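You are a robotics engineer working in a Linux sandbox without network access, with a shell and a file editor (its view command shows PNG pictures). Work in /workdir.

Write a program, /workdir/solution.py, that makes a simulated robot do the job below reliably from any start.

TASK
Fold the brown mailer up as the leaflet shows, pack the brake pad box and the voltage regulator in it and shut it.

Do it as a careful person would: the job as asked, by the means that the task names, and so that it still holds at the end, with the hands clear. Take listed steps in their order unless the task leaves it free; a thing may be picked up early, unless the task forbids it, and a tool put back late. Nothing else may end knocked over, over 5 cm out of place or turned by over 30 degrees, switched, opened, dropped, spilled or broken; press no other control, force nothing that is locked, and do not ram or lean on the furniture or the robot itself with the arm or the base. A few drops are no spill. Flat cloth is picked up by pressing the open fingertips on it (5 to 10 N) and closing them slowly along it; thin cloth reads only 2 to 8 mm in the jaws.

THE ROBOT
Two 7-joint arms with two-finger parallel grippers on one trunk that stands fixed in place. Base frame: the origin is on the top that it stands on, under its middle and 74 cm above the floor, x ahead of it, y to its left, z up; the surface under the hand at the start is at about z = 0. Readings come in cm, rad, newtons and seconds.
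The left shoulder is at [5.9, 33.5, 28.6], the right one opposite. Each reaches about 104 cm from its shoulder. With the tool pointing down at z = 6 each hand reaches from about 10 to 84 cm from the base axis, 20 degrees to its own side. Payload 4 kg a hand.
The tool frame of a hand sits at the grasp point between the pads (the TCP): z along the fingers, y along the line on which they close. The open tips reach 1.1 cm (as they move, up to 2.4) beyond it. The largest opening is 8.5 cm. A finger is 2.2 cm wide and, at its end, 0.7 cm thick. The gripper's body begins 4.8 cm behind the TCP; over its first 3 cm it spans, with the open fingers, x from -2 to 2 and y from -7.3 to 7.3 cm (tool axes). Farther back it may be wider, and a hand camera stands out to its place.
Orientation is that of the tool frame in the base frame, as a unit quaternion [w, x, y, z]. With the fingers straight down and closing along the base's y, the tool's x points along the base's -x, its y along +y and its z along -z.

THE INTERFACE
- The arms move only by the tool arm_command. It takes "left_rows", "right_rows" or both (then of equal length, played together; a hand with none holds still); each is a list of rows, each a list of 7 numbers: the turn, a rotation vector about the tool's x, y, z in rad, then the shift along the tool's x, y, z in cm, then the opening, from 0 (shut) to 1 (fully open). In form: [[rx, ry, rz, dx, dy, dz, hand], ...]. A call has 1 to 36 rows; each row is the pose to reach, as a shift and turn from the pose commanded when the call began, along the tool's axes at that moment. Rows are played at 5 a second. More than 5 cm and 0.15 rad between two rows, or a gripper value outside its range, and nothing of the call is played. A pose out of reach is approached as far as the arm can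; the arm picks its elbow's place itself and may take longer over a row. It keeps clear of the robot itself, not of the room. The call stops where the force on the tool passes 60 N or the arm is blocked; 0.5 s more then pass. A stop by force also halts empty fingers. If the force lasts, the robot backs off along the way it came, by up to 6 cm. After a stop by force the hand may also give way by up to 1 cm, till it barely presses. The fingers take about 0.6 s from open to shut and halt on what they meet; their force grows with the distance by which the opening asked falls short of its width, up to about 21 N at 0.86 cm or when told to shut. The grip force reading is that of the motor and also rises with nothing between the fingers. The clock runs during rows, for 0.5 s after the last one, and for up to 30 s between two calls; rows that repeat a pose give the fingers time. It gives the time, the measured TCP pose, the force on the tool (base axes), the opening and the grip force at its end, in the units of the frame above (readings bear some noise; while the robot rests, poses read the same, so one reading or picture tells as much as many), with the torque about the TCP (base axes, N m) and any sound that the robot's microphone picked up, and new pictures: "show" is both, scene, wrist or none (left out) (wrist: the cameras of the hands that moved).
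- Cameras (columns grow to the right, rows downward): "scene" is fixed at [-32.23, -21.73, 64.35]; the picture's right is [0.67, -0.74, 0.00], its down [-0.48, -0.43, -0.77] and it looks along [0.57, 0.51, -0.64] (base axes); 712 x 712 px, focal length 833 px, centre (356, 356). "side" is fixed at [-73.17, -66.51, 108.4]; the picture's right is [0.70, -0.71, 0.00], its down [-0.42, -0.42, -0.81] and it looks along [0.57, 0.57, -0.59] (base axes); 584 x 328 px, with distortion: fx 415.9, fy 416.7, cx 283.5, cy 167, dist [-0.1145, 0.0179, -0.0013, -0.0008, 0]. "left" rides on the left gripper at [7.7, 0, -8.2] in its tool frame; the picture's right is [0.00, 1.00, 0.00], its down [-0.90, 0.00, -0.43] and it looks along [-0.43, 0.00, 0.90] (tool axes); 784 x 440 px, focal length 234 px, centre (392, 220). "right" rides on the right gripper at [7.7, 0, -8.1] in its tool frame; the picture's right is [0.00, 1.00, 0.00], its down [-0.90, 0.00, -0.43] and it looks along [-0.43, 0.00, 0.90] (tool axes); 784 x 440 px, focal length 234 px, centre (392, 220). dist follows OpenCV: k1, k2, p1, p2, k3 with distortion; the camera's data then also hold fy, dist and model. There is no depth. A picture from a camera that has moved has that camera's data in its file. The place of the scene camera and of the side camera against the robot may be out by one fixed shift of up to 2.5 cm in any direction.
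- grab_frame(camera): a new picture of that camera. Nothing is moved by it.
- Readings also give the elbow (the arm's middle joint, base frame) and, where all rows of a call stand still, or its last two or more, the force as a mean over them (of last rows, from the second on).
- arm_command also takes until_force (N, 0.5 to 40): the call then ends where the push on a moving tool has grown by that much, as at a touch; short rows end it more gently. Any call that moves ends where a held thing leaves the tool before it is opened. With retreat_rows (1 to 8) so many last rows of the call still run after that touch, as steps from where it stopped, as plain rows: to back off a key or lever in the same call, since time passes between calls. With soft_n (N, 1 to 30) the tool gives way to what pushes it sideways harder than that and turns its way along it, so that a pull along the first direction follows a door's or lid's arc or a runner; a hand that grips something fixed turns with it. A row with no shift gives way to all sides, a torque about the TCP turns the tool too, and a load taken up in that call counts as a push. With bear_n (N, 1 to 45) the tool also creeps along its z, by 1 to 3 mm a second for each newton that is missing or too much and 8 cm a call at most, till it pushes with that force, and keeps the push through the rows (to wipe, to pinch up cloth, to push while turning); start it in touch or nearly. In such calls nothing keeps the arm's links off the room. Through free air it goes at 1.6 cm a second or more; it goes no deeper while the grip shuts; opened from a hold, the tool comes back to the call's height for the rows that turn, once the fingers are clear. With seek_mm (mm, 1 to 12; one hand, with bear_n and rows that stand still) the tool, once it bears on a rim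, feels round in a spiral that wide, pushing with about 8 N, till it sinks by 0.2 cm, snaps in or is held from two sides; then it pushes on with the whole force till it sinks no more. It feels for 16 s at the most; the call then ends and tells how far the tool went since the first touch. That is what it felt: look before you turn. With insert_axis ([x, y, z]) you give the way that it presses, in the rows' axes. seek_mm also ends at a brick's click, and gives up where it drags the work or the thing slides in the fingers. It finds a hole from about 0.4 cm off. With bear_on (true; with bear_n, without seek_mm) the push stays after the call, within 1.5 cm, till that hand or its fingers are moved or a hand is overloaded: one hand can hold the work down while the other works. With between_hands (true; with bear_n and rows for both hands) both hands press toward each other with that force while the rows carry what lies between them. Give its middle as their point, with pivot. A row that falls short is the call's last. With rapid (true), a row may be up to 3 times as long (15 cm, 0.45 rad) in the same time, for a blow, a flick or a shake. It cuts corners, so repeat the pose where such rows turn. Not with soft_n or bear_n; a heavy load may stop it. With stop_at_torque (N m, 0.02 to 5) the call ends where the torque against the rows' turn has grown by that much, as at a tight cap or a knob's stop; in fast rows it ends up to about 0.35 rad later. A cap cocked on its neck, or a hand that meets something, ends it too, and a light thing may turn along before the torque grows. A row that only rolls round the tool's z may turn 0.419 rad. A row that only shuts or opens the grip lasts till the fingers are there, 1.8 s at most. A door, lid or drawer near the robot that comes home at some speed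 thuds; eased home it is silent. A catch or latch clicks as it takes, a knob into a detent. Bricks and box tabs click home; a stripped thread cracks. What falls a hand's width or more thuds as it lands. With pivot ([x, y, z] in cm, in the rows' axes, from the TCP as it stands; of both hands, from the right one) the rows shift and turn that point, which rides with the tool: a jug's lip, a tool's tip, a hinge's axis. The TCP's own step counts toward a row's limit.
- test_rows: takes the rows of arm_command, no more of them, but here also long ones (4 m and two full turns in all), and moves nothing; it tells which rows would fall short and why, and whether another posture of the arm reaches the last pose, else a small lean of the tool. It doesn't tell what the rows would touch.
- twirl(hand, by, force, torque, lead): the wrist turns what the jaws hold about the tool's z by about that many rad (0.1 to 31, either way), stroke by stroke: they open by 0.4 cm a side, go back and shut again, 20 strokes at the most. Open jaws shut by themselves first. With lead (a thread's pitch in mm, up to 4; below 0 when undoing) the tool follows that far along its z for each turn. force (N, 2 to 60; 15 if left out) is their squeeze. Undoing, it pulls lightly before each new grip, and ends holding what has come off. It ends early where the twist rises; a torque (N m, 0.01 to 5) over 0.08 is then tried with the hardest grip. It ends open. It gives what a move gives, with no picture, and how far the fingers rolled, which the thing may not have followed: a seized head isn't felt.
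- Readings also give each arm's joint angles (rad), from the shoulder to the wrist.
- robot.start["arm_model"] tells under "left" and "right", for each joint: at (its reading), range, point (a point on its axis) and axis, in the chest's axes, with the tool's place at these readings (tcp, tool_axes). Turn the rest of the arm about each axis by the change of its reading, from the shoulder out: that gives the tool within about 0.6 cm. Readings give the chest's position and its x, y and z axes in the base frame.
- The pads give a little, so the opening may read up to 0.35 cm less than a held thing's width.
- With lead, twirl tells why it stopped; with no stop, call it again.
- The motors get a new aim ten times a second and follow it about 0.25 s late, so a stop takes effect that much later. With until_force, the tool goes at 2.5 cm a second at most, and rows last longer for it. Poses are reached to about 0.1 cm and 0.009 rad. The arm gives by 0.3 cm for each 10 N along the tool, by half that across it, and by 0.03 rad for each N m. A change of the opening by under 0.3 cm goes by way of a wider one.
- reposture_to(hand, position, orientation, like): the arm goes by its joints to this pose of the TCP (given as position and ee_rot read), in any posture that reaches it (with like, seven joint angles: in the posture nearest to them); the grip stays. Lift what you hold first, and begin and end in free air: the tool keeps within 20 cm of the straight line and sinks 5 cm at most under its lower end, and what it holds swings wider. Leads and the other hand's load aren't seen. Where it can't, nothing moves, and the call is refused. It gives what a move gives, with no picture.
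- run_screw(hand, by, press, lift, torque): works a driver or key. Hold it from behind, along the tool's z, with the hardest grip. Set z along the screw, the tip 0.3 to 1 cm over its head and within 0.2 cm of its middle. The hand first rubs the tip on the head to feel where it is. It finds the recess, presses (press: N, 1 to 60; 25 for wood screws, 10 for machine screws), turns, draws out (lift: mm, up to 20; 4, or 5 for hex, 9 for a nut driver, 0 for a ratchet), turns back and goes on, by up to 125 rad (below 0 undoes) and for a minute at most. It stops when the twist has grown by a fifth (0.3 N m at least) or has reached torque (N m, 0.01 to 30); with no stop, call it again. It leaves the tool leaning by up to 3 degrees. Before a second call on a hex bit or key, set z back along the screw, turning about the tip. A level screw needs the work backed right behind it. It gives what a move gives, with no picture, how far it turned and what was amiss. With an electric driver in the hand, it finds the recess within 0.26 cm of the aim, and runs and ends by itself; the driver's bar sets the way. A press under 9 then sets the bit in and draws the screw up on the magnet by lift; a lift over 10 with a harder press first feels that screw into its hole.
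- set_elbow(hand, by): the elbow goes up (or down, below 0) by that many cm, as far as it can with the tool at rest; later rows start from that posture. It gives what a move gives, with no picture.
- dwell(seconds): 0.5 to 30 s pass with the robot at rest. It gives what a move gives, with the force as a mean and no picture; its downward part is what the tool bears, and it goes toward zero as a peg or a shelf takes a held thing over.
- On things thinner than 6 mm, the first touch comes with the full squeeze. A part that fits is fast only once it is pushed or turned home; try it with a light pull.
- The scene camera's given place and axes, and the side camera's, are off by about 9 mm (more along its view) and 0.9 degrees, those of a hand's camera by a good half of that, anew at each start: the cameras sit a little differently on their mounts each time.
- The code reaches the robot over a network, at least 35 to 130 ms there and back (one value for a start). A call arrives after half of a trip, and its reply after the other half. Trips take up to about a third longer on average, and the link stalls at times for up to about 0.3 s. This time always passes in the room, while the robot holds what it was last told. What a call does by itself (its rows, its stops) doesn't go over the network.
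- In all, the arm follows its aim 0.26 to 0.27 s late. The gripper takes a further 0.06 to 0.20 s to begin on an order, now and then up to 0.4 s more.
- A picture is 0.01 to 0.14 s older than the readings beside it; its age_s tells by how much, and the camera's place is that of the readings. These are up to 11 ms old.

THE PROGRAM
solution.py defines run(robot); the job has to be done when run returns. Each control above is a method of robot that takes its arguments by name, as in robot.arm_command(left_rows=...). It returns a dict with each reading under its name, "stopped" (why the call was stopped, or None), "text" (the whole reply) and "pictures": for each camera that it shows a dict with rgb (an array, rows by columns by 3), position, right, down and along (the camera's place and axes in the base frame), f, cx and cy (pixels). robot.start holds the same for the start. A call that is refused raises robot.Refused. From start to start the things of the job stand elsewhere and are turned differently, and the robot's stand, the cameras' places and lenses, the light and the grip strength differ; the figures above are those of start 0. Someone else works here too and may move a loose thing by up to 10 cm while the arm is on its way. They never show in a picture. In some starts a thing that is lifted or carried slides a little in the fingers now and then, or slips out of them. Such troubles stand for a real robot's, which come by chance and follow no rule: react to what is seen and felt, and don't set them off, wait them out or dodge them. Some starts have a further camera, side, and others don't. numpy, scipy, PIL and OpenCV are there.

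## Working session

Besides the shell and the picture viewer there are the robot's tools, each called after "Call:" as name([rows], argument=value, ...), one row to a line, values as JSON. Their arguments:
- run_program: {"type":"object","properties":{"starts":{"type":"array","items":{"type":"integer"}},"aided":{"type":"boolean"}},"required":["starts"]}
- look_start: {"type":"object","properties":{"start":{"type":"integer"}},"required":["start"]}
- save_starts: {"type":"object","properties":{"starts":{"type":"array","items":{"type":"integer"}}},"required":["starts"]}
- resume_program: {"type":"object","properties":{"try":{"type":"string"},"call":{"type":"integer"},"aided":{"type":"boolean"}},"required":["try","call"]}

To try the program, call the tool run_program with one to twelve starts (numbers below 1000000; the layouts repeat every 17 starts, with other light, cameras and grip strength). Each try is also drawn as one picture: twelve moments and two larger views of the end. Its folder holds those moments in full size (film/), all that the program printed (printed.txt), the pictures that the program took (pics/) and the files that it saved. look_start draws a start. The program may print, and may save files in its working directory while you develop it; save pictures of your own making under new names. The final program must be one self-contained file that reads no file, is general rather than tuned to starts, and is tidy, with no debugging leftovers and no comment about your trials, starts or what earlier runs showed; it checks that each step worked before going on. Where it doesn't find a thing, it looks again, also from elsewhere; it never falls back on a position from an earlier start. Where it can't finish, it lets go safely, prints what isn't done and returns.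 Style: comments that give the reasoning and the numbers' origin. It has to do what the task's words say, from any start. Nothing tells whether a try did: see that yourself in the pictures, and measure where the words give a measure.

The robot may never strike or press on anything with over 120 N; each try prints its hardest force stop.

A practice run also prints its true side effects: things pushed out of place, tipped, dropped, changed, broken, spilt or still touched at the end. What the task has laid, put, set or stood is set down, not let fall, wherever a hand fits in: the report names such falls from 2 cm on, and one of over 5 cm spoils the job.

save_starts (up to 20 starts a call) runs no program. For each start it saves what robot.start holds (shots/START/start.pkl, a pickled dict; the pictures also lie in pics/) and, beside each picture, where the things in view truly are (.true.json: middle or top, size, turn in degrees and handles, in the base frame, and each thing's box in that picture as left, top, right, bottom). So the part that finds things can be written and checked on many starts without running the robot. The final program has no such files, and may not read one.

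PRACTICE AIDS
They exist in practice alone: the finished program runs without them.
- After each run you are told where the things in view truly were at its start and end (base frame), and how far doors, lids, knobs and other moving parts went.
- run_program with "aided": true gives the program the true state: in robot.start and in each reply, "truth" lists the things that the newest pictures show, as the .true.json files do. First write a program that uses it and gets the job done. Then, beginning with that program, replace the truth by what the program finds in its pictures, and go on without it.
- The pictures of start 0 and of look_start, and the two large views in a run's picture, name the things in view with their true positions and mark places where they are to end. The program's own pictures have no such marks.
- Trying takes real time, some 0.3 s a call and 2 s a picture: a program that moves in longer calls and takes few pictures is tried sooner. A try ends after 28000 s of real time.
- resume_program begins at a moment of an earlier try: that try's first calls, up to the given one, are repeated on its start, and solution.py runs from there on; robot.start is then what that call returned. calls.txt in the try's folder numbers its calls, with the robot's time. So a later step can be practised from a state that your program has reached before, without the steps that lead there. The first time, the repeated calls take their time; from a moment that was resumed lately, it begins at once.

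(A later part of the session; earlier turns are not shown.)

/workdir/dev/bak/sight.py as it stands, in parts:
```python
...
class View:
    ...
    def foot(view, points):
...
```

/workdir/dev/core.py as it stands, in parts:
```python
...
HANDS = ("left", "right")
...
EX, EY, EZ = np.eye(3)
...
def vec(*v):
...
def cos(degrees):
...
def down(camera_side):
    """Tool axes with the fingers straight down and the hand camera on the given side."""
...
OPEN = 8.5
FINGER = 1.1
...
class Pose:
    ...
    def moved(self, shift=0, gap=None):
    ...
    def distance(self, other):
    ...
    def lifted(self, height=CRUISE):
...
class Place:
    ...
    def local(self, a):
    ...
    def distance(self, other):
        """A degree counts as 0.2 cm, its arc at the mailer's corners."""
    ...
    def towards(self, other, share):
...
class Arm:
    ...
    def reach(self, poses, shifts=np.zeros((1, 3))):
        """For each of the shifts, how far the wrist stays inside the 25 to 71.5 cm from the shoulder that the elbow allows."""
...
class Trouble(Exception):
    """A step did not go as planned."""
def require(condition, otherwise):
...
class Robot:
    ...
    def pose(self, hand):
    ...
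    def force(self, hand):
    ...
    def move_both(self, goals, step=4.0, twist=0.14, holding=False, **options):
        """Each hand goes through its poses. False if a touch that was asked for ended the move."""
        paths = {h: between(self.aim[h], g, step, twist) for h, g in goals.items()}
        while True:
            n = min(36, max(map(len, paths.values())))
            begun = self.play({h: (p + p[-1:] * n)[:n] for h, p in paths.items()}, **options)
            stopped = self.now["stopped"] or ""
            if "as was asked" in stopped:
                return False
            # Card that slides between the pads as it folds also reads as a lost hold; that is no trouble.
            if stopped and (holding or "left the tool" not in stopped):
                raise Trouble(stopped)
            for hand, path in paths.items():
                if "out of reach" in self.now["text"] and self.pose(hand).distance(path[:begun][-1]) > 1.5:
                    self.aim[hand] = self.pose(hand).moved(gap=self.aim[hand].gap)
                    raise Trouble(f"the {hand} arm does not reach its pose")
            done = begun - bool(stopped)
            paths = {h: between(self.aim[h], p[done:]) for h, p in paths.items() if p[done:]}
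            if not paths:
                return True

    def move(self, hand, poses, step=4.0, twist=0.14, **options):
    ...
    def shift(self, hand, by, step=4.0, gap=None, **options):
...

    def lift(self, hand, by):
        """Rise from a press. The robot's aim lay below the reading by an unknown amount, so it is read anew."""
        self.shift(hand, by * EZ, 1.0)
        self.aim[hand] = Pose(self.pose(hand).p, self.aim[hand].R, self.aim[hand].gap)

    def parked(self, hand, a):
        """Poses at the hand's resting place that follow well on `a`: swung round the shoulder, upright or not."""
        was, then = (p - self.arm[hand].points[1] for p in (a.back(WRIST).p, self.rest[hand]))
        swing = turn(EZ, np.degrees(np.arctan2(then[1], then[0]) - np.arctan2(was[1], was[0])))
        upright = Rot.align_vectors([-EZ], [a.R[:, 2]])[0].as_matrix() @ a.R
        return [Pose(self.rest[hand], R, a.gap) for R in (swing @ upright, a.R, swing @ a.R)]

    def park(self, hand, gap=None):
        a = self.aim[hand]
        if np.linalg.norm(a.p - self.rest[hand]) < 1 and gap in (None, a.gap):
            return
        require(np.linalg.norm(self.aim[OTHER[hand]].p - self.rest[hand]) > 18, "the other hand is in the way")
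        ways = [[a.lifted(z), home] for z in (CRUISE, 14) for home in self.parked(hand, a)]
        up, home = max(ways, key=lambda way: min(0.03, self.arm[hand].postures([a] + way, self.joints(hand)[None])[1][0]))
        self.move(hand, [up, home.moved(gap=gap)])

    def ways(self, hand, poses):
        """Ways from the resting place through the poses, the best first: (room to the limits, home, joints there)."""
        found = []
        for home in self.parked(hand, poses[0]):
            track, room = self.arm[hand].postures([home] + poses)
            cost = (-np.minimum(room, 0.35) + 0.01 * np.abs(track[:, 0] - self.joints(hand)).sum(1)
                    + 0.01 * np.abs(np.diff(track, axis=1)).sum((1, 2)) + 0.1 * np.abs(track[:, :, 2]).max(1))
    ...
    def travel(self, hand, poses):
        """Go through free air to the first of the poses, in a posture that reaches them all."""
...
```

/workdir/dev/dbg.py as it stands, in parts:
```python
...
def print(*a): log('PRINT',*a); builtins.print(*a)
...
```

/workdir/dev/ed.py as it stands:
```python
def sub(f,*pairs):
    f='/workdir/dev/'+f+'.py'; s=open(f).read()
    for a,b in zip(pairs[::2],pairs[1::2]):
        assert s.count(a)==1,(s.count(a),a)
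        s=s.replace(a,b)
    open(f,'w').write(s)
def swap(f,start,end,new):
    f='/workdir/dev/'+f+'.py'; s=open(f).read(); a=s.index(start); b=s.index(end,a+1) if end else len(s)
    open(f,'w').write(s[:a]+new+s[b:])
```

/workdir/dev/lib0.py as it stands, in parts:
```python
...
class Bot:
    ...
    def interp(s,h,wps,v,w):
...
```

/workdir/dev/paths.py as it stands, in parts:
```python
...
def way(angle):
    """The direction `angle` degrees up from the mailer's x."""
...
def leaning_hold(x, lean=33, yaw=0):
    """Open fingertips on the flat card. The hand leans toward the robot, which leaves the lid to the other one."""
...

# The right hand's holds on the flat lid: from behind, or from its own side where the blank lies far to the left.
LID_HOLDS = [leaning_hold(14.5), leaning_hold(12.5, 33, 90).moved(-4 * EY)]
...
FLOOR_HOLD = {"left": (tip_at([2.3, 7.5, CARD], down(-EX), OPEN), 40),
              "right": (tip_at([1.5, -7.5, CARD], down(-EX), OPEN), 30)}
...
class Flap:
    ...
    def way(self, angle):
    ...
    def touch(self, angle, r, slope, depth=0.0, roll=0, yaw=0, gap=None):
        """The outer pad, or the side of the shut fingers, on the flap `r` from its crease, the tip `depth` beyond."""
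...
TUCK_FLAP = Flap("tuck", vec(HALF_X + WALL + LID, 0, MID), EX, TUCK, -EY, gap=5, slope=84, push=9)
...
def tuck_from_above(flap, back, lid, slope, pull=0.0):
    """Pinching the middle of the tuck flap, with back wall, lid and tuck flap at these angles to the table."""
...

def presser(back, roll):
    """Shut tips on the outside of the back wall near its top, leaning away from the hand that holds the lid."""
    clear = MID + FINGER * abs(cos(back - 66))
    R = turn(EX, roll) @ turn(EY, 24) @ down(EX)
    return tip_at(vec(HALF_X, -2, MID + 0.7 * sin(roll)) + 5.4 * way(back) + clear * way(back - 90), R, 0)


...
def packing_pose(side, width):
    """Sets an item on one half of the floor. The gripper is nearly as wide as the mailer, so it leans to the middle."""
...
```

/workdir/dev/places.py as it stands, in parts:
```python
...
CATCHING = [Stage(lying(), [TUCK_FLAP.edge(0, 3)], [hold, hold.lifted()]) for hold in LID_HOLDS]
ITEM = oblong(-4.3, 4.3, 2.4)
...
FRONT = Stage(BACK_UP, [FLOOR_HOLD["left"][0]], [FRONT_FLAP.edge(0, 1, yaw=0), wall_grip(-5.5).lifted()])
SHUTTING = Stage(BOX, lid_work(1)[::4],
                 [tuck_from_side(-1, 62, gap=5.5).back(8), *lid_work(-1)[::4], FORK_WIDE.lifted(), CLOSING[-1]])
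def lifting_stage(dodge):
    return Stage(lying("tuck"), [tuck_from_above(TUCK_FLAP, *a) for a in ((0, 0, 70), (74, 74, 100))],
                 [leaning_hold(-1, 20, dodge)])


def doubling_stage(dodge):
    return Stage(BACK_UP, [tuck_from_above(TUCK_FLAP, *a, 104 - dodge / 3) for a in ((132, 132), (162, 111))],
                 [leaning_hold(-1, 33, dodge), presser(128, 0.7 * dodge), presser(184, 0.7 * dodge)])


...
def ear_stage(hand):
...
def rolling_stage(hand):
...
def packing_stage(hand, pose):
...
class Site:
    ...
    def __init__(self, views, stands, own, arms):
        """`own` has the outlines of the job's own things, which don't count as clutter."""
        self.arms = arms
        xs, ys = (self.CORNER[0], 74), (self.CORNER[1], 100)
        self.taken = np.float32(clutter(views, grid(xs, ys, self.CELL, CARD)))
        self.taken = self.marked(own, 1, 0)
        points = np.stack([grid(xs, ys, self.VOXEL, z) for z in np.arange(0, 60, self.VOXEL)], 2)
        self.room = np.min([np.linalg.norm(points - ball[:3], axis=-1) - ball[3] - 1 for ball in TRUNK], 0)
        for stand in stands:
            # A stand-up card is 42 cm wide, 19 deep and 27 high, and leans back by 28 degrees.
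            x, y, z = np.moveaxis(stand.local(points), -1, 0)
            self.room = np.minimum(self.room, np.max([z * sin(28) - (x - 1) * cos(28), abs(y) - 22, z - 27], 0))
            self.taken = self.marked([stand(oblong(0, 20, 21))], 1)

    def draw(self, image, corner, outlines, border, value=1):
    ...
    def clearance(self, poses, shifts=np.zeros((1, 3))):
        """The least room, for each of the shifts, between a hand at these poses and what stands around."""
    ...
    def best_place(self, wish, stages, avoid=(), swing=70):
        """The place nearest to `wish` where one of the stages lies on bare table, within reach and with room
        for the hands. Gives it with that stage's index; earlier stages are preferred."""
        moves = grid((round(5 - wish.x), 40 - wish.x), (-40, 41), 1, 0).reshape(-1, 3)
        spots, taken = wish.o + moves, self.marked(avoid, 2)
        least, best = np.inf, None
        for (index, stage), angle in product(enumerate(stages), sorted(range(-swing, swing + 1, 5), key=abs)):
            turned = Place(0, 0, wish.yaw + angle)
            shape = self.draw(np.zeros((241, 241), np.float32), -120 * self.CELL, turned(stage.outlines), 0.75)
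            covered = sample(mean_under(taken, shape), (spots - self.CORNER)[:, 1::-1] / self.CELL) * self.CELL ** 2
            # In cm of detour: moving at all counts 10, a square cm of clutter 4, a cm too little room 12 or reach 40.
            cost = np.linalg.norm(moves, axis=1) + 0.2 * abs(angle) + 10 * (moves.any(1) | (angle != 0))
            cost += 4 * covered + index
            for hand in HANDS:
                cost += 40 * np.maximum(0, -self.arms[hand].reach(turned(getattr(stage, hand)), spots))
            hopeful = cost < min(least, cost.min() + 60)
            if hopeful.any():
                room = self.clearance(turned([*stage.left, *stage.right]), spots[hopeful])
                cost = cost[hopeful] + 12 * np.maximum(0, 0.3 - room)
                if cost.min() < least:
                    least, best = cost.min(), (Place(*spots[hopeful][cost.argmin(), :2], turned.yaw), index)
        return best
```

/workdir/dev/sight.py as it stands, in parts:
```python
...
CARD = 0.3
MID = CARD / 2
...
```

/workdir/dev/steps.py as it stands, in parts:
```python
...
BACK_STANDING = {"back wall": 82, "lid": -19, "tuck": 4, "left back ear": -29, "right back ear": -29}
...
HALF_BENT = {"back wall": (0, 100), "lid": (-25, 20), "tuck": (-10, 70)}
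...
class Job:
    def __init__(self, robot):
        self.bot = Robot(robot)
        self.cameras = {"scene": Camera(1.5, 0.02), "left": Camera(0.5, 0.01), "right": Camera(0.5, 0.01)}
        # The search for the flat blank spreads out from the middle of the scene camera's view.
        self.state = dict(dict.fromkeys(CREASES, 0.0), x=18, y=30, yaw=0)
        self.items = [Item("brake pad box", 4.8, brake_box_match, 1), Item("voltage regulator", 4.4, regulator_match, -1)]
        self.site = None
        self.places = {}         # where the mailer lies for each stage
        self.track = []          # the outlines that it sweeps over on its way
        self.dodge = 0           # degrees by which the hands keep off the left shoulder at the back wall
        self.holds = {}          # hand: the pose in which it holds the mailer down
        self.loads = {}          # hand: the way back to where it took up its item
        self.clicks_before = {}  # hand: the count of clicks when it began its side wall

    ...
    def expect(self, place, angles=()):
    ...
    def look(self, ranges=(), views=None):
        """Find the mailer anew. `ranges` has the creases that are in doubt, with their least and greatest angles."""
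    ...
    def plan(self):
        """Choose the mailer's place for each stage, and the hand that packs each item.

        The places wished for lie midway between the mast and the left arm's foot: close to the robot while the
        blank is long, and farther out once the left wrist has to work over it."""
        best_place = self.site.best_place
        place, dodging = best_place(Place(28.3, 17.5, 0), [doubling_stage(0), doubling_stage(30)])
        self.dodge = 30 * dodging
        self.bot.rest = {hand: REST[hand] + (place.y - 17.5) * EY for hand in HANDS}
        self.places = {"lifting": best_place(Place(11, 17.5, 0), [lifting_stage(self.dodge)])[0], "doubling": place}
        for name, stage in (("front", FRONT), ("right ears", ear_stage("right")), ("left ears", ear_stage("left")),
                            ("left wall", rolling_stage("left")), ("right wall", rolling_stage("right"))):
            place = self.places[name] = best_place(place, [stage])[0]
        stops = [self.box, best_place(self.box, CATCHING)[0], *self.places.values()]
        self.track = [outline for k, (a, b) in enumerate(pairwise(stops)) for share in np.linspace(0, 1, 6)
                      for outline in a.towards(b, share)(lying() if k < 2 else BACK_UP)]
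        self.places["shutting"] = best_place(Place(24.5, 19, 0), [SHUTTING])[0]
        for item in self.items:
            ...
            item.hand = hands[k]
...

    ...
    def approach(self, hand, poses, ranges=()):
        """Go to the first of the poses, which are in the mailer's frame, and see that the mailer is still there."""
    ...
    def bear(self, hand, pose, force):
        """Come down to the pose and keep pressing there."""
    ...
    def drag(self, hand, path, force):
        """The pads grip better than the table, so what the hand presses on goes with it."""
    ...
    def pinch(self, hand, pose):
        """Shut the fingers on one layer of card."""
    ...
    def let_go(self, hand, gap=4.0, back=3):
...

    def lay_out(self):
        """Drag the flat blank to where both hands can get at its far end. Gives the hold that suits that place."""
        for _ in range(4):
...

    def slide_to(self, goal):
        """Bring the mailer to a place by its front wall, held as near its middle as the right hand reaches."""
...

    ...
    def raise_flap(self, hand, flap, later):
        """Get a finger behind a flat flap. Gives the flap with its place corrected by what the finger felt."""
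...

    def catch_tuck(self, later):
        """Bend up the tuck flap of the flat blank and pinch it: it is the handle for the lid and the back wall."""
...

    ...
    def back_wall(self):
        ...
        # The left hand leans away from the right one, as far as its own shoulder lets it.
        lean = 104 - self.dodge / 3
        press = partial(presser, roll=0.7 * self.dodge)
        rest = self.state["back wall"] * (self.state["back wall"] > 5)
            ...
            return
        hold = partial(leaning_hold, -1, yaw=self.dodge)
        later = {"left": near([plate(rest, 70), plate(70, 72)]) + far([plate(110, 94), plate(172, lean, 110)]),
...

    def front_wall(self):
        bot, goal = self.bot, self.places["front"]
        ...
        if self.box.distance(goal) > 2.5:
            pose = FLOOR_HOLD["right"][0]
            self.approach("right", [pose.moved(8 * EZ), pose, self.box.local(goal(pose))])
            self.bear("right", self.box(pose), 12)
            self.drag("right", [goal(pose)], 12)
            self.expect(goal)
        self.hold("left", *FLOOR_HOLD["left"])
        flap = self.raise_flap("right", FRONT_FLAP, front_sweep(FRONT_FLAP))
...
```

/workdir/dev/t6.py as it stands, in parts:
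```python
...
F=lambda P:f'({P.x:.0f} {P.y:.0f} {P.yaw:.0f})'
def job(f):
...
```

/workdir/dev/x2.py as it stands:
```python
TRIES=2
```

```bash
cd /workdir/dev; grep -h SURVEY ../runs/054*/log.txt; ./L s2 21:140 | awk '/STEP.*back wall/{p=1} p' | cut -c1-215; ./L s19 21:140 | awk '/STEP.*back wall/{p=1} p' | grep -v 'catch_edge\|lift_edge'| cut -c1-215
```

```text
  SURVEY 0.87 (16.2 53.8 5) [0.04, 0.03, -0.13] stands (43.8 41.9 -1) (33.0 -21.6 0) places (20.0 38.5 60) (30.3 34.5 0) (31.3 34.5 20) (32.3 34.5 -10) (32.3 34.5 0) (22.5 30.0 -10) (25.5 36.0 -10) 30 (30.0 31.2 279)>(34.3 5.5 0)r (29.8 73.0 155)>(31.8 76.0 155)l
  SURVEY 0.84 (16.3 53.7 5) [0.08, -0.09, 0.13] stands (43.8 42.3 -1) (33.2 -21.2 0) places (20.0 38.5 60) (31.3 33.5 0) (33.3 33.5 10) (32.3 34.5 -10) (32.3 34.5 0) (22.5 30.0 -10) (25.5 36.0 -10) 30 (30.1 31.0 278)>(31.3 4.5 5)r (29.5 72.9 155)>(28.5 75.9 155)l
STEP 52 fold up the back wall 171.1 237
ROOM right approach:1308 -0.59
 57 LOOK q[0.86] 16.2 53.8 5 ERR 0.03 -0.05 0.12
 59 bear:1320 R [29.1 50.2 2.1] w8.50
 60 bear:1322 R [29.2 50.4 1.8] err[0.08 0.15 -0.38] F[-1 -4 10] w8.50 | box 16.2 53.9 5
 61 drag:1340 R [25.1 48.3 1.7] err[0.57 0.39 -0.17] F[3 1 10] w8.50 | box 13.7 52.6 4
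 62 lift:297 R [24.5 47.8 1.8] err[-0.54 -0.46 -1.83] w8.50 STOP in row 2 (right hand): the held thing left the tool; the commanded pose is now the | box 13.3 52.3 3
 63 lift:297 R [25.2 48.3 3.6] w8.50
 67 LOOK q[0.94] 13.4 52.2 3 ERR 0.11 -0.08 0.36
 72 LOOK q[0.83] 13.4 52.2 3 ERR 0.09 -0.08 0.39
 74 bear:1320 R [26.2 48.3 2.3] w8.50
 75 bear:1322 R [26.3 48.8 1.7] err[0.13 0.46 -0.43] F[-1 -7 18] w8.50 | box 13.4 52.6 3
 81 LOOK q[0.69, 0.7] 13.5 52.5 3 ERR 0.10 -0.06 0.14
 83 catch_edge:1400 L [39.5 53.9 3.1] err[0.17 0.19 0.19] w5.02
 84 catch_edge:1401 L [39.5 53.9 2.4] err[0.14 0.13 0.57] w5.02 touch
 85 catch_edge:1404 L [39.5 53.9 2.4] err[2.24 0.25 0.04] F[0 1 4] w5.04 touch
 86 catch_edge:1407 L [39.4 53.8 2.3] err[0.26 0.08 0.04] F[2 1 4] w5.10
 87 catch_edge:1407 L [39.1 53.8 2.4] err[0.3 0.08 0.05] F[3 0 5] w5.10
 88 catch_edge:1407 L [38.6 53.7 2.4] err[0.2 0 0.05] F[3 -0 5] w5.10
 89 catch_edge:1407 L [38.4 53.6 2.3] err[0.32 -0.01 0.01] F[4 -1 7] w5.10 | box 13.4 52.7 3
 90 catch_edge:1407 L [38.3 53.7 2.3] err[0.47 0.02 0.01] F[6 -1 4] w5.10
 91 lift_edge:1418 L [36.7 53.5 5.1] err[-0.12 -0.1 -0.21] w5.00 | box 13.3 52.6 4
 92 catch_edge:1400 L [39.3 53.8 2.9] w5.00
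 93 catch_edge:1401 L [39.3 53.8 2.4] err[-0.06 0.02 0.58] w5.00 touch
 94 catch_edge:1404 L [38.4 53.7 2.4] err[1.19 0.1 0.08] F[-1 -1 3] w5.00 touch
 95 catch_edge:1407 L [38.4 53.7 2.4] err[0.19 0.07 0.09] F[2 -1 4] w5.00 | box 13.3 52.7 4
 96 catch_edge:1407 L [38.2 53.7 2.4] err[0.4 0.08 0.07] F[5 -1 2] w5.08
 97 catch_edge:1407 L [38.2 53.7 2.4] err[0.63 0.1 0.06] F[5 -1 3] w5.08
 98 catch_edge:1407 L [38 53.8 2.3] err[0.72 0.14 0.04] F[9 1 1] w5.15 | box 13.3 52.6 4
 99 lift_edge:1418 L [37.1 53.8 5.4] err[0.5 0.18 0.13] F[8 1 1] w5.15 | box 13.2 52.6 4 T=32
 100 lift_edge:1422 L [39 53.8 2.7] w5.02 | T=11
 101 raise_flap:1437 L [38.7 54.2 2.4] w5.02
 102 raise_flap:1438 L [36.8 54 4.7] err[0.52 0.14 0.02] F[8 -1 1] w5.10 | T=36
 103 catch_tuck:1448 L [34.1 53.9 5.8] err[0.3 0.13 -0.03] F[5 0 2] w5.08 | T=74
 104 catch_tuck:1450 L [36.3 54 4.9] F[4 0 0] w0.32 | T=70
 105 lift:297 R [26 48.8 1.8] err[-0.21 0 -1.93] F[0 2 6] w8.50 | box 13.1 52.5 4
 106 back_wall:1488 R [19.5 36.8 3.4] err[0.03 -0.41 -0.37] w8.50 | box 13.0 52.6 4
 107 back_wall:1490 L [31.6 58.6 4.9] F[1 1 3] w0.27 | box 19.9 38.7 60
 110 LOOK q[0.76] 20.0 38.7 60 ERR 0.09 0.10 0.18
 111 bear:1320 R [19.6 37.4 2.1] w8.50 | box 19.8 38.6 60
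 112 bear:1322 R [19.7 37.5 1.6] err[0.17 0.09 -0.44] F[-2 -10 20] w8.50 | box 19.9 38.6 60
 113 back_wall:1499 L [24.3 46.4 20.8] F[2 -1 -3] w0.27 | box 20.0 39.1 60 B=69 L=9 T=21
 114 lift:297 R [19.7 38.1 1.6] err[0.02 0.52 -0.9 ] F[0 2 14] w8.50 | box 19.9 39.1 60
 115 back_wall:1505 R [19.5 37.4 1.7] err[-0.01 -0.01 -0.21] F[-1 5 11] w8.50 | box 19.6 38.5 60 tilt 1 B=67 L=7 T=24
 116 back_wall:1506 L [40.3 34.4 20.8] err[-0.72 0.9 -0.23] rot0.06 F[-2 2 -6] w0.27 R [29 33.1 1.9] err[-0.81 -0.1 -0.12] rot0.09 F[1 -2 14] w8.50 right hand out of reach, approached as far as the arm can: row 19 (
PRINT Trying to fold up the back wall: the left arm does not reach its pose
 117 let_go:1352 L [38.6 34.4 27.7] w1.83 | box 30.1 34.1 3 F=1 B=37 L=1
 119 let_go:1352 R [27.9 32.4 2 ] err[1.47 1.11 -5.91] rot0.10 w8.50 STOP in row 6 (right hand): the held thing left the tool; the commanded pose is now the | box 29.7 33.8 3
 120 let_go:1352 R [26.7 31.4 7.4] err[0.19 0.08 -0.53] w8.50 right hand out of reach, approached as far as the arm can: row 3 (row 3: the arm would meet the robot's body; short by 0.6 cm and 0.0 rad)
 129 travel:340 L [30.2 55.9 20 ] err[0.23 0.16 0 ] w8.48 | T=24
 133 LOOK q[0.02, 0.64] 29.7 33.9 3 B=35 L=2 T=25 ERR -0.00 0.13 -0.09
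 136 travel:340 L [49.5 41.2 25.5] err[-3.56 5.94 5.88] rot0.18 w5.99 STOP in row 9 (left hand): the arm was blocked (hand on something outside); the command the left wrist leant on something, up to 42 N hardest pre
PRINT Trying to fold up the back wall: stopped in row 9 (left hand): the arm was blocked (hand on something outside); the commanded pose is now the measured one
 137 park:314 L [34.1 64 32.1] w5.99 the left wrist leant on something, up to 11 N hardest press of base, trunk or arm so far: 41 N stops so far: 1
PRINT Not done: fold up the back wall; fold up the front wall; fold in the right front ear; fold in the right back ear; fold in the left front ear; fold in the left back ear; roll over the left side wall; roll over 
END 137 606 F=1 B=36 L=1 T=24 lFe=0 rFe=0 lBe=0 rBe=0 lO=0 lT=0 lI=0 rO=0 rT=0 rI=0 lW=0 rW=0 x=30 y=34 yaw=3
STEP 52 fold up the back wall 170.7 244
ROOM right approach:1308 -0.97
 57 LOOK q[0.91] 16.2 53.8 5 ERR 0.01 0.04 -0.22
 59 bear:1320 R [29.1 50.3 2.2] w8.50
 60 bear:1322 R [29.1 50.4 1.8] err[0.09 0.16 -0.39] F[-0 -4 10] w8.50 | box 16.2 53.9 5
 61 drag:1340 R [24.9 48.3 1.7] err[0.47 0.33 -0.16] F[5 3 11] w8.50 | box 13.6 52.4 4
 62 lift:297 R [24.3 47.8 2.2] err[-0.61 -0.45 -1.49] rot0.03 w8.50 | box 13.3 52.2 3
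 63 park:314 R [33.8 7.8 32.8] err[0.77 0.84 0.77] rot0.03 w8.50 | box 13.3 52.2 4
 66 LOOK q[0.97] 13.3 52.3 3 ERR -0.02 0.12 -0.20
 72 LOOK q[0.92] 13.3 52.3 3 ERR -0.03 0.11 -0.24
 74 bear:1320 R [26 48.4 2.2] w8.50
 75 bear:1322 R [26.2 48.9 1.7] err[0.15 0.44 -0.42] F[-1 -7 18] w8.50 | box 13.3 52.6 4
ROOM left approach:1308 0.07
 81 LOOK q[0.83] 13.4 52.6 3 ERR 0.10 -0.01 -0.26
 109 raise_flap:1437 L [38.5 54.1 2.5] w5.04
 110 raise_flap:1438 L [36.3 53.9 4.7] err[0.33 -0.02 0.06] F[4 -1 0] w5.12 | box 13.2 52.7 4 T=43
 111 catch_tuck:1448 L [33.8 53.8 5.9] err[0.27 -0.03 0.11] F[4 1 2] w5.12 | T=78
 112 catch_tuck:1450 L [36.2 53.9 5 ] err[0.28 -0 0.02] F[5 1 -0] w0.33 | T=70
 113 lift:297 R [25.9 48.8 1.8] err[-0.26 -0.07 -1.93] F[-0 4 6] w8.50 | box 13.0 52.4 5
 114 back_wall:1488 R [19.7 36.9 3.2] err[0.19 -0.32 -0.57] w8.50 | box 12.8 52.8 4
 115 back_wall:1490 L [31.6 58.5 5 ] w0.29 | box 19.4 38.7 60
 118 LOOK q[0.82] 19.4 38.8 60 ERR 0.04 0.06 -0.07
 119 bear:1320 R [19 37.5 2.4] err[0.05 -0.04 0.22] w8.50
 120 bear:1322 R [19 37.4 2 ] w8.50 right hand out of reach, approached as far as the arm can: row 1 (row 1: the arm would meet the robot's body; short by 0.1 cm and 0.0 rad)
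PRINT Trying to fold up the back wall: the hand finds nothing to press on
 121 let_go:1352 L [32.8 60.7 11.6] w1.83 | box 18.9 37.7 60 T=42
 123 let_go:1352 R [19 37.5 1.6] err[0.07 2.38 -7.02] F[0 1 7] w8.50 right hand out of reach, approached as far as the arm can: row 4 (row 4: the arm would meet the robot's body; short by 0.9 cm and 0.0 rad)
 124 park:314 R [19 37.4 13.4] err[-14.03 30.4 -18.61] rot0.50 w8.50 right hand out of reach, approached as far as the arm can: row 4 (row 4: the arm would meet the robot's body; short by 2.7 cm and 0.0 rad)
 125 park:314 R [19 37.4 20.4] err[-13.95 30.38 -11.61] rot0.50 w8.50 right hand out of reach, approached as far as the arm can: row 3 (row 3: the arm would meet the other arm; short by 3.5 cm and 0.0 rad)
PRINT Trying to fold up the back wall: the right arm does not reach its pose
 126 let_go:1352 R [19 37.4 20.3] err[0.01 2.26 -6.68] w8.50 right hand out of reach, approached as far as the arm can: row 4 (row 4: the arm would meet the other arm; short by 1.4 cm and 0.0 rad)
 127 park:314 R [19 37.4 20.3] err[-13.96 30.36 -11.66] rot0.50 w8.50 right hand out of reach, approached as far as the arm can: row 1 (row 1: the arm would meet the other arm; short by 3.7 cm and 0.0 rad)
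PRINT Not done: fold up the back wall; fold up the front wall; fold in the right front ear; fold in the right back ear; fold in the left front ear; fold in the left back ear; roll over the left side wall; roll over 
END 127 513 F=0 B=-0 L=0 T=42 lFe=0 rFe=0 lBe=0 rBe=0 lO=0 lT=0 lI=-0 rO=0 rT=0 rI=0 lW=0 rW=0 x=19 y=38 yaw=60
```

```bash
cd /workdir/dev; cat > /tmp/e.py <<'EOF'
from ed import *
swap('core','    def lift(','    def parked','''    def lift(self, hand, by):
        """Rise from a press. The robot's aim lay below the reading by the arm's give, so it is read anew."""
        for _ in range(4):
            self.shift(hand, by * EZ, 1.0)
            if np.linalg.norm(self.force(hand)) < 2.5:
                break
        self.aim[hand] = Pose(self.pose(hand).p, self.aim[hand].R, self.aim[hand].gap)

''')
sub('core','if "out of reach" in self.now["text"] and','if f"{hand} hand out of reach" in self.now["text"] and',
'''        self.move(hand, [up, home.moved(gap=gap)])
''','''        try:
            self.move(hand, [up, home.moved(gap=gap)])
        except Trouble:
            # The other arm may be in the way upward. Above the mailer's walls the straight way will do.
            if self.now["stopped"] or self.pose(hand).p[2] < 12:
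                raise
            self.move(hand, home.moved(gap=gap))
''')
sub('paths','''# The right hand's holds on the flat lid''','''def lifting_hold(lean, dodge):
    """On the floor while the back wall rises. With `dodge` (0 or 1) the hand keeps off the left arm's foot."""
    return leaning_hold(-1 - 2.5 * dodge, lean, 55 * dodge).moved(-3 * dodge * EY)


# The right hand's holds on the flat lid''','def presser(back, roll):','def presser(back, dodge):',
'''    clear = MID + FINGER * abs(cos(back - 66))''','''    clear, roll = MID + FINGER * abs(cos(back - 66)), 21 * dodge''')
sub('places','leaning_hold(-1, 20, dodge)','lifting_hold(20, dodge)','104 - dodge / 3','104 - 10 * dodge',
'[leaning_hold(-1, 33, dodge), presser(128, 0.7 * dodge), presser(184, 0.7 * dodge)]','[lifting_hold(33, dodge), presser(128, dodge), presser(184, dodge)]')
sub('steps','''        place, dodging = best_place(Place(28.3, 17.5, 0), [doubling_stage(0), doubling_stage(30)])
        self.dodge = 30 * dodging
''','''        place, self.dodge = best_place(Place(28.3, 17.5, 0), [doubling_stage(0), doubling_stage(1)])
''','# degrees by which the hands keep off the left shoulder at the back wall','# 1 where the back wall has to be folded right in front of the left arm',
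'104 - self.dodge / 3','104 - 10 * self.dodge','partial(presser, roll=0.7 * self.dodge)','partial(presser, dodge=self.dodge)',
'partial(leaning_hold, -1, yaw=self.dodge)','partial(lifting_hold, dodge=self.dodge)')
swap('steps','    def lay_out','    def slide_to','''    def drag_to(self, goal, pose):
        """Move the mailer, while it has no wall to take it by, with the right hand pressing at `pose`."""
        # The arm's give keeps it some 0.7 cm short of the aim.
        path = [self.box.towards(goal, t)(pose) for t in np.linspace(0, 1 + 0.7 / goal.distance(self.box), 8)]
        self.approach("right", [pose.moved(8 * EZ), *map(self.box.local, path)])
        self.bear("right", self.box(pose), 12)
        self.drag("right", path[1:], 12)
        self.expect(goal)
        self.look()

    def lay_out(self):
        """Bring the flat blank to where both hands can get at its far end. Gives the hold that suits that place."""
        for _ in range(4):
            goal, k = self.site.best_place(self.box, CATCHING, [item.spot(ITEM) for item in self.items], swing=20)
            if goal.distance(self.box) < 0.5:
                return LID_HOLDS[k]
            self.drag_to(goal, LID_HOLDS[k])
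        raise Trouble("the blank does not come clear of the leaflet")

''')
sub('steps','''            pose = FLOOR_HOLD["right"][0]
            self.approach("right", [pose.moved(8 * EZ), pose, self.box.local(goal(pose))])
            self.bear("right", self.box(pose), 12)
            self.drag("right", [goal(pose)], 12)
            self.expect(goal)
''','''            self.drag_to(goal, FLOOR_HOLD["right"][0])
''')
swap('steps','    def catch_tuck(','    def front_wall','''    def catch_tuck(self, near, later):
        """Bend up the tuck flap of the flat blank, pinch it, and take the blank by it to the place `near`."""
        bot, hold = self.bot, lifting_hold(20, self.dodge)
        self.hold("right", self.lay_out(), 25, later["right"])
        flap = self.raise_flap("left", TUCK_FLAP, [self.box.local(pose) for pose in later["left"]])
        grip = tuck_from_above(flap, 0, 0, 70)
        # The outer finger pushes the flap upright and slides down its back, and then the inner one closes.
        bot.move("left", self.box([flap.touch(*a) for a in (
            (42, 4.9, 78), (48, 4.9, 70), (56, 4.8, 64), (72, 4.5, 64), (80, 2.75, 64))]), 0.6)
        bot.move("left", self.box([flap.touch(80, 2.75, 64, gap=3), flap.touch(74, 2.75, 68, gap=1)] + [grip] * 4), 0.35)
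        require(bot.pose("left").gap > 0.4 * CARD, "the tuck flap did not come up")
        bot.lift("right", 2)
        bot.move("right", [bot.aim["right"].lifted(4), near(hold).moved(2 * EZ)])
        bot.move("left", [self.box.towards(near, t)(grip) for t in np.linspace(0, 1, 12)], 1.0, 0.06, holding=True)
        self.expect(near, {"tuck": 70})
        self.look()
        self.holds = {"right": hold}
        self.bear("right", self.box(hold), 25)

    def catch_tuck_again(self, near, later):
        """The same after the flap has slipped out of the fingers and has sprung half back."""
        def grip():
            back, lid, tuck = np.cumsum([self.state[name] for name in HALF_BENT])
            slope = np.clip(tuck, 62, 95)
            pinched = tuck_from_above(TUCK_FLAP, back, lid, slope)
            return pinched.moved(3 * (way(tuck) - way(slope)), 6), pinched

        if self.box.distance(near) > 3:
            self.drag_to(near, lifting_hold(20, self.dodge))
        self.hold("right", lifting_hold(20, self.dodge), 25, later["right"])
        self.approach("left", [grip()[0].back(6), *grip(), *map(self.box.local, later["left"])], HALF_BENT)
        around, pinched = self.box(grip())
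        self.bot.move("left", [around.back(5), around], 0.8)
        self.pinch("left", pinched)

    def back_wall(self):
        """The left hand raises lid and back wall as one plate; the right one holds the floor, then creases the wall."""
        def plate(back, slope, lid=None, pull=0.0):
            return tuck_from_above(TUCK_FLAP, back, lid or back, slope, pull)

        bot, near, far = self.bot, self.places["lifting"], self.places["doubling"]
        hold, press = (partial(pose, dodge=self.dodge) for pose in (lifting_hold, presser))
        # The left hand leans away from the right one, as far as its own shoulder lets it.
        lean = 104 - 10 * self.dodge
        rest = self.state["back wall"] * (self.state["back wall"] > 5)
        if rest > 75:
            self.expect(self.box, BACK_STANDING)
            return
        later = {"left": near([plate(rest, 70), plate(70, 72)]) + far([plate(110, 94), plate(172, lean, 110)]),
                 "right": [near(hold(20)), far(hold(33))]}
        (self.catch_tuck_again if rest or self.state["tuck"] > 20 else self.catch_tuck)(near, later)
        # A light pull keeps the plate straight, so that the crease at the floor yields and not the lid's.
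        angles = np.maximum(rest, (0, 0, 0, 3, 6, *range(10, 75, 5)))
        bot.move("left", self.box([plate(a, max(66, a), pull=np.interp(a, (30, 60), (0.5, 0.1))) for a in angles]
                                  + [plate(74, 100)]), 1, holding=True)

        # With the lid up the blank is short enough to go out from the robot. The right hand hovers over its floor.
        bot.lift("right", 0.9)
        bot.move("right", self.box(hold(20)).moved(0.15 * EZ))
        places = [(t, self.box.towards(far, t)) for t in np.linspace(0, 1, 20)]
        bot.move_both({"left": [place(plate(74 + 4 * t, 100 + 5 * t).moved(2.5 * t * EX)) for t, place in places],
                       "right": [place(hold(20 + 13 * t)).moved(0.2 * EZ) for t, place in places]}, holding=True)
        self.expect(far, {"back wall": 70, "lid": 6, "tuck": 30})
        self.bear("right", far(hold(33)), 20)
        self.look({"back wall": (55, 85)})
        box = self.box
        bot.move("left", box([plate(a, min(slope, lean)) for a, slope in ((80, 102), (90, 100), (100, 97), (112, 95))]),
                 1, holding=True)

        # Past upright the lid itself holds the floor down. The right hand goes round it to behind the wall.
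        bot.lift("right", 2)
        self.holds = {}
        here = box.local(bot.aim["right"])
        bot.move("right", box([here.moved(-20 * EY, OPEN), Pose(here.p + vec(4, -24, 8), down(-EX), 0)]))
        beside, above = box([press(128).moved(vec(1, -22, 5)), press(128).moved(vec(1, 0, 3))])
        bot.travel("right", [beside, *box([press(128), press(175)])])
        bot.move("left", box([plate(122, min(99, lean)), plate(132, lean)]), 1, holding=True)
        bot.move("right", [above, box(press(122))], 2)
        for pushed, back, lid in ((132, 131, 131), (148, 142, 127), (164, 152, 119), (180, 160, 112), (184, 162, 111)):
            bot.move_both({"left": [box(plate(back, lean, lid))], "right": [box(press(pushed))]}, 0.3)
        bot.move_both({"left": box([plate(back, lean, lid) for back, lid in ((150, 117), (140, 120), (132, 116))]),
                       "right": box([press(angle) for angle in (158, 140, 120)])})
        bot.move("right", [above, beside], 2)
        bot.move("left", box([plate(120, min(96, lean), 103), plate(100, 82, 83), plate(83, 74, 68)]), 1)
        self.let_go("left", 3.5)
        bot.park("right")
        self.expect(box, BACK_STANDING)
        self.look({"back wall": (40, 100)})
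        require(self.state["back wall"] > 68, "the back wall does not stand")

''')
EOF
PYTHONPATH=. python3 /tmp/e.py; cat t10.py; sed -i 's/ball\[3\] - 1 for ball in TRUNK/ball[3] - 2 for ball in TRUNK/' places.py;  timeout 560 python3 t6.py '054*' '053*' '046*' 050_start14
```

```text
exec(open('/workdir/dev/vt.py').read())
import types
st=pickle.load(open('/workdir/shots/0/start.pkl','rb')); arms=Robot(types.SimpleNamespace(start=st)).arm
F=lambda P:f'({P.x:.0f} {P.y:.0f} {P.yaw:.0f})'
for f in sorted(sum([glob.glob(f'/workdir/runs/{r}/survey*.pkl') for r in sys.argv[1:]],[])):
    d,V=rd(f); s=int(f.split('start')[1].split('/')[0]); t=d['truth']; box=Place(t['x'],t['y'],t['yaw'])
    lf=find_stand(V[1:],box.y)[1]; t0=time.time()
    S=Site(V,[lf,Place(32.75,{0:-47,4:-47,2:-22}.get(s%17,-52),0)],arms)
    S.mark(box(lying()),1,0)
    for k in ('brake pad box','voltage regulator'):
        q=d['things'][k]; S.mark(Place(*q['centre'][:2],q['yaw'])([oblong(-4.3,4.3,2.4)]),1.5,0)
    o=[]
    def go(w,g):
        c,P=S.best_place(w,g); m=min(arms['left'].reach(P(g.left))[0],arms['right'].reach(P(g.right))[0]),min(S.clearance(P(g.left))[0],S.clearance(P(g.right))[0])
        o.append(F(P)+f'{c:.0f} r%.1f c%.1f'%m if c>.1 else '='); return c,P
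    P=min((go(Place(28.3,17.5,0),doubling_stage(k)) for k in (0,30)),key=lambda a:a[0])[1]
    for g in (FRONT,ear_stage('right'),ear_stage('left'),rolling_stage('left'),rolling_stage('right')): P=go(P,g)[1]
    print(s,*o,sep=' | ')
0 (8 16 15) (8 16 15) 0 | (11 18 0) (28 18 0) (24 19 0) 0 (32 4 8)r(33 -20 0)r (26 47 -15)l(34 -12 0)r
1 (14 13 11) (11 13 11) 0 | (11 18 0) (28 18 0) (24 19 0) 0 (29 -4 -26)r(34 -20 0)r (32 39 150)l(34 -12 0)r
11 (14 16 25) (12 15 25) 0 | (11 16 0) (28 18 0) (24 19 0) 0 (34 -12 97)r(34 -20 0)r (26 38 170)l(34 -12 0)r
5 (6 18 3) (6 18 3) 0 | (11 18 0) (28 18 0) (24 19 0) 0 (22 -6 5)r(34 -20 0)r (23 37 -102)l(34 -12 0)r
6 (13 16 4) (10 16 9) 0 | (11 18 0) (28 18 0) (24 19 0) 0 (31 -2 -40)r(34 -20 0)r (19 42 27)l(34 -12 0)r
8 (10 17 26) (10 17 26) 0 | (11 18 0) (28 18 0) (24 19 0) 0 (32 -1 85)r(34 -20 0)r (31 38 -52)l(34 -12 0)r
14 (6 16 -8) (6 16 -8) 0 | (11 18 0) (28 18 0) (24 19 0) 0 (30 0 14)r(34 -20 0)r (21 41 147)l(34 -12 0)r
0 (8 16 15) (8 16 15) 0 | (11 18 0) (28 18 0) (24 19 0) 0 (32 4 8)r(33 -20 0)r (26 47 -15)l(34 -12 0)r
2 (16 54 5) (12 52 5) 1 | (15 34 60) (31 34 0) (34 32 10) (32 34 -10) (32 34 0) (22 29 -5) (28 30 -5) 1 (30 29 98)r(31 4 0)r (29 73 155)l(29 76 155)l
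28 (14 16 25) (12 16 25) 0 | (11 18 0) (28 18 0) (24 19 0) 0 (34 -12 97)r(34 -20 0)r (26 38 170)l(34 -12 0)r
4 (10 17 -2) (10 17 -2) 0 | (11 18 0) (28 18 0) (24 19 0) 0 (33 -4 -15)r(33 -20 0)r (19 45 132)l(34 -12 0)r
19 (16 54 5) (11 52 5) 1 | (19 36 50) (30 34 0) (31 32 20) (32 34 -10) (32 34 0) (22 30 -10) (28 31 -10) 1 (30 29 98)r(33 4 0)r (29 73 155)l(29 76 155)l
2 (16 54 5) (12 52 5) 1 | (15 34 60) (31 34 0) (31 32 20) (32 34 -10) (32 34 0) (22 29 -5) (28 30 -5) 1 (30 29 98)r(33 4 0)r (29 73 155)l(29 76 155)l
```

```bash
cd /workdir/dev; cat > t10.py <<'EOF'
__name__='x'; exec(open('/workdir/dev/t6.py').read())
s,J=job(glob.glob(f'/workdir/runs/{sys.argv[1]}/survey*.pkl')[0]); S=J.site
def show(n,P,g):
    cov=(S.draw(np.zeros_like(S.taken),S.CORNER,P(g.outlines),.75)*S.taken).sum()/16
    print(n,F(P),'cov %.1f'%cov,*[h[0]+' '+' '.join('%.0f/%.1f'%(J.bot.arm[h].reach([p])[0],S.clearance([p])[0]) for p in P(getattr(g,h))) for h in HANDS],sep=' | ')
G={'lifting':lifting_stage(J.dodge),'doubling':doubling_stage(J.dodge),'front':FRONT,'right ears':ear_stage('right'),'left ears':ear_stage('left'),'left wall':rolling_stage('left'),'right wall':rolling_stage('right'),'shutting':SHUTTING}
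for i in J.items: G[i.name]=packing_stage(i.hand,packing_pose(i.side,i.width))
for n,g in G.items(): show(n,J.places[n],g)
for a in sys.argv[2:]:
    n,*p=a.split(','); show(n,Place(*map(float,p)),G[n])
EOF
python3 t10.py 054_start2 lifting,18,40,40 lifting,16,42,30 lifting,20,38,55 lifting,14,44,15 lifting,20,40,70
```

```text
lifting | (15 34 60) | cov 0.1 | l 16/12.6 1/2.8 | r 16/0.3
doubling | (31 34 0) | cov 0.0 | l 1/5.9 2/7.2 | r 20/6.4 4/1.6 5/1.8
front | (31 32 20) | cov 0.9 | l 2/8.7 | r 11/0.7 3/11.7
right ears | (32 34 -10) | cov 2.5 | l 7/6.2 8/7.6 | r 15/-0.0 7/0.5 0/7.6
left ears | (32 34 0) | cov 0.0 | l 15/0.8 20/13.2 7/8.6 | r 5/8.0 1/8.7
left wall | (32 34 0) | cov 0.0 | l 14/7.4 19/7.0 20/10.4 18/13.8 13/11.2 8/9.5 7/8.6 | r 5/8.0 1/8.7
right wall | (32 34 0) | cov 0.0 | l 6/7.8 7/8.6 | r 19/5.0 13/1.3 17/5.7 20/8.7 17/10.6 7/9.0 1/8.7
shutting | (22 29 -5) | cov 0.3 | l 16/10.0 20/13.4 20/12.1 20/12.5 20/12.3 20/9.9 16/5.7 | r 5/5.0 4/4.0 4/9.3 8/8.5 10/7.9 10/8.0 7/10.1 0/4.4 6/1.1
brake pad box | (22 29 -5) | cov 0.3 | l  | r 16/0.7 13/0.7
voltage regulator | (28 30 -5) | cov 0.0 | l 0/5.8 6/5.8 | r 
lifting | (18 40 40) | cov 0.0 | l 20/5.4 4/8.5 | r 12/-2.6
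lifting | (16 42 30) | cov 0.0 | l 20/5.3 3/8.0 | r 11/-4.9
lifting | (20 38 55) | cov 0.0 | l 20/6.9 4/8.9 | r 12/1.5
lifting | (14 44 15) | cov 0.0 | l 20/4.4 3/6.6 | r 8/-7.8
lifting | (20 40 70) | cov 1.2 | l 20/11.6 4/9.3 | r 8/3.4
```

```bash
cd /workdir/dev; cat > /tmp/e.py <<'EOF'
from ed import *
sub('places','''            # In cm of detour: moving at all counts 10, a square cm of clutter 4, a cm too little room 12 or reach 40.
            cost = np.linalg.norm(moves, axis=1) + 0.2 * abs(angle) + 10 * (moves.any(1) | (angle != 0))
''','''            # Costs are in cm of detour. Moving at all counts 14, a square cm of clutter 4, a missing cm of reach 40
            # and one of room 12; up to 1.5 cm of spare room is worth 4 each.
            cost = np.linalg.norm(moves, axis=1) + 0.2 * abs(angle) + 14 * (moves.any(1) | (angle != 0))
''','12 * np.maximum(0, 0.3 - room)','8 * np.maximum(0, 0.3 - room) + 4 * np.maximum(0, 1.5 - room)')
EOF
PYTHONPATH=. python3 /tmp/e.py; python3 t10.py 054_start2; python3 t10.py 050_start10; timeout 500 python3 t6.py '054*' '053*' '046*' '050_start1?'; ./B x2.py
```

```text
lifting | (19 36 55) | cov 0.0 | l 20/7.7 3/7.0 | r 15/1.7
doubling | (31 34 0) | cov 0.0 | l 1/5.9 2/7.2 | r 20/6.4 4/1.6 5/1.8
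front | (34 30 10) | cov 0.9 | l 5/6.4 | r 10/1.6 4/13.4
right ears | (32 34 -10) | cov 2.5 | l 7/6.2 8/7.6 | r 15/-0.0 7/0.5 0/7.6
left ears | (32 34 5) | cov 0.0 | l 17/2.6 19/11.9 6/9.1 | r 5/7.1 1/9.3
left wall | (32 34 5) | cov 0.0 | l 12/9.3 20/9.1 20/12.1 17/14.6 12/11.9 7/10.0 6/9.1 | r 5/7.1 1/9.3
right wall | (32 34 5) | cov 0.0 | l 5/8.0 6/9.1 | r 18/5.2 16/-0.1 20/4.4 20/7.8 16/9.8 6/8.2 1/9.3
shutting | (24 29 -10) | cov 0.2 | l 13/6.1 20/10.1 20/8.7 20/8.2 20/8.3 20/10.1 18/8.4 | r 3/4.0 2/4.2 3/8.8 8/8.2 9/7.7 9/7.7 6/9.9 0/6.4 6/3.0
brake pad box | (24 29 -10) | cov 0.2 | l  | r 15/2.3 13/2.3
voltage regulator | (28 31 -10) | cov 0.0 | l 0/4.9 6/5.0 | r 
lifting | (11 18 0) | cov 0.0 | l 18/2.8 4/8.7 | r 20/1.9
doubling | (28 18 0) | cov 0.0 | l 1/9.0 1/10.0 | r 20/4.9 9/1.9 11/2.1
front | (28 18 0) | cov 0.0 | l 2/7.0 | r 20/6.3 16/16.2
right ears | (28 18 0) | cov 0.0 | l 2/7.0 1/8.2 | r 10/2.8 19/6.3 16/16.2
left ears | (30 22 10) | cov 0.0 | l 16/0.5 4/0.5 0/7.1 | r 17/6.2 13/16.0
left wall | (30 22 10) | cov 0.0 | l 1/6.2 11/6.5 8/9.1 4/5.8 2/7.0 2/8.0 0/7.1 | r 17/6.2 13/16.0
right wall | (30 22 10) | cov 0.0 | l 1/6.2 0/7.1 | r 19/3.9 11/3.3 13/7.1 15/11.0 20/8.8 18/7.2 13/16.0
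shutting | (24 19 0) | cov 0.0 | l 20/3.8 15/9.0 13/7.1 13/7.1 13/7.0 13/8.1 7/-0.1 | r 7/1.8 6/1.8 3/6.4 7/5.3 8/6.7 8/6.7 5/6.1 7/11.6 16/9.3
brake pad box | (24 19 0) | cov 0.0 | l  | r 20/9.7 20/9.7
voltage regulator | (24 19 0) | cov 0.0 | l  | r 7/6.6 5/6.7
0 (8 16 15) (8 16 15) 0 | (11 18 0) (28 18 0) (24 19 0) 0 (32 4 8)r(31 -20 0)r (26 47 -15)l(34 -12 0)r
1 (14 13 11) (9 13 11) 0 | (11 18 0) (28 18 0) (24 19 0) 0 (29 -4 -26)r(34 -20 0)r (32 39 150)l(34 -12 0)r
11 (14 16 25) (14 16 40) 0 | (11 18 0) (28 18 0) (24 19 0) 0 (34 -12 97)r(34 -20 0)r (26 38 170)l(34 -12 0)r
5 (6 18 3) (6 18 3) 0 | (11 18 0) (28 18 0) (24 19 0) 0 (22 -6 5)r(34 -20 0)r (23 37 -102)l(34 -12 0)r
6 (13 16 4) (9 17 14) 0 | (11 18 0) (28 18 0) (24 19 0) 0 (31 -2 -40)r(34 -20 0)r (19 42 27)l(34 -12 0)r
8 (10 17 26) (10 17 26) 0 | (11 18 0) (28 18 0) (24 19 0) 0 (32 -1 85)r(34 -20 0)r (31 38 -52)l(34 -12 0)r
10 (12 16 17) (8 15 17) 0 | (11 18 0) (28 18 0) (30 22 10) (24 19 0) 0 (30 -3 85)r(36 -20 0)r (25 42 49)l(36 -10 0)r
12 (12 17 -23) (10 17 -23) 0 | (11 18 0) (28 18 0) (24 19 0) 0 (29 -4 29)r(34 -20 0)r (34 36 81)l(34 -12 0)r
13 (9 18 10) (9 18 10) 0 | (11 18 0) (28 18 0) (24 19 0) 0 (34 -3 -90)r(34 -20 0)r (27 36 -18)l(34 -12 0)r
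14 (6 16 -8) (6 16 -8) 0 | (11 18 0) (28 18 0) (24 19 0) 0 (30 0 14)r(34 -20 0)r (21 41 147)l(34 -12 0)r
15 (10 16 8) (10 16 28) 0 | (11 18 0) (28 18 0) (24 19 0) 0 (24 -5 -17)r(34 -20 0)r (21 40 -83)l(34 -12 0)r
16 (8 16 14) (8 16 14) 0 | (11 18 0) (28 18 0) (24 19 0) 0 (27 -2 12)r(34 -20 0)r (22 37 -36)l(34 -12 0)r
17 (8 16 15) (8 16 15) 0 | (11 18 0) (28 18 0) (24 19 0) 0 (32 4 8)r(31 -20 0)r (26 47 -15)l(34 -12 0)r
18 (14 13 11) (10 14 11) 0 | (11 18 0) (28 18 0) (24 19 0) 0 (29 -4 -26)r(34 -20 0)r (32 39 150)l(34 -12 0)r
0 (8 16 15) (8 16 15) 0 | (11 18 0) (28 18 0) (24 19 0) 0 (32 4 8)r(31 -20 0)r (26 47 -15)l(34 -12 0)r
2 (16 54 5) (11 52 5) 1 | (19 36 55) (31 34 0) (34 30 10) (32 34 -10) (32 34 5) (24 29 -10) (28 31 -10) 1 (30 29 98)r(28 4 -20)r (29 73 155)l(29 76 155)l
28 (14 16 25) (14 16 40) 0 | (11 18 0) (28 18 0) (24 19 0) 0 (34 -12 97)r(34 -20 0)r (26 38 170)l(34 -12 0)r
4 (10 17 -2) (10 17 -2) 0 | (11 18 0) (28 18 0) (24 19 0) 0 (33 -4 -15)r(31 -20 0)r (19 45 132)l(34 -12 0)r
19 (16 54 5) (10 53 5) 1 | (18 36 60) (30 34 0) (34 30 10) (32 34 -10) (32 34 5) (24 30 -15) (26 32 -15) 1 (30 29 98)r(27 4 -30)r (29 73 155)l(29 76 155)l
2 (16 54 5) (11 52 5) 1 | (19 36 55) (31 34 0) (34 30 10) (32 34 -10) (32 34 5) (24 29 -10) (28 31 -10) 1 (30 29 98)r(27 4 -20)r (29 73 155)l(29 76 155)l
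```

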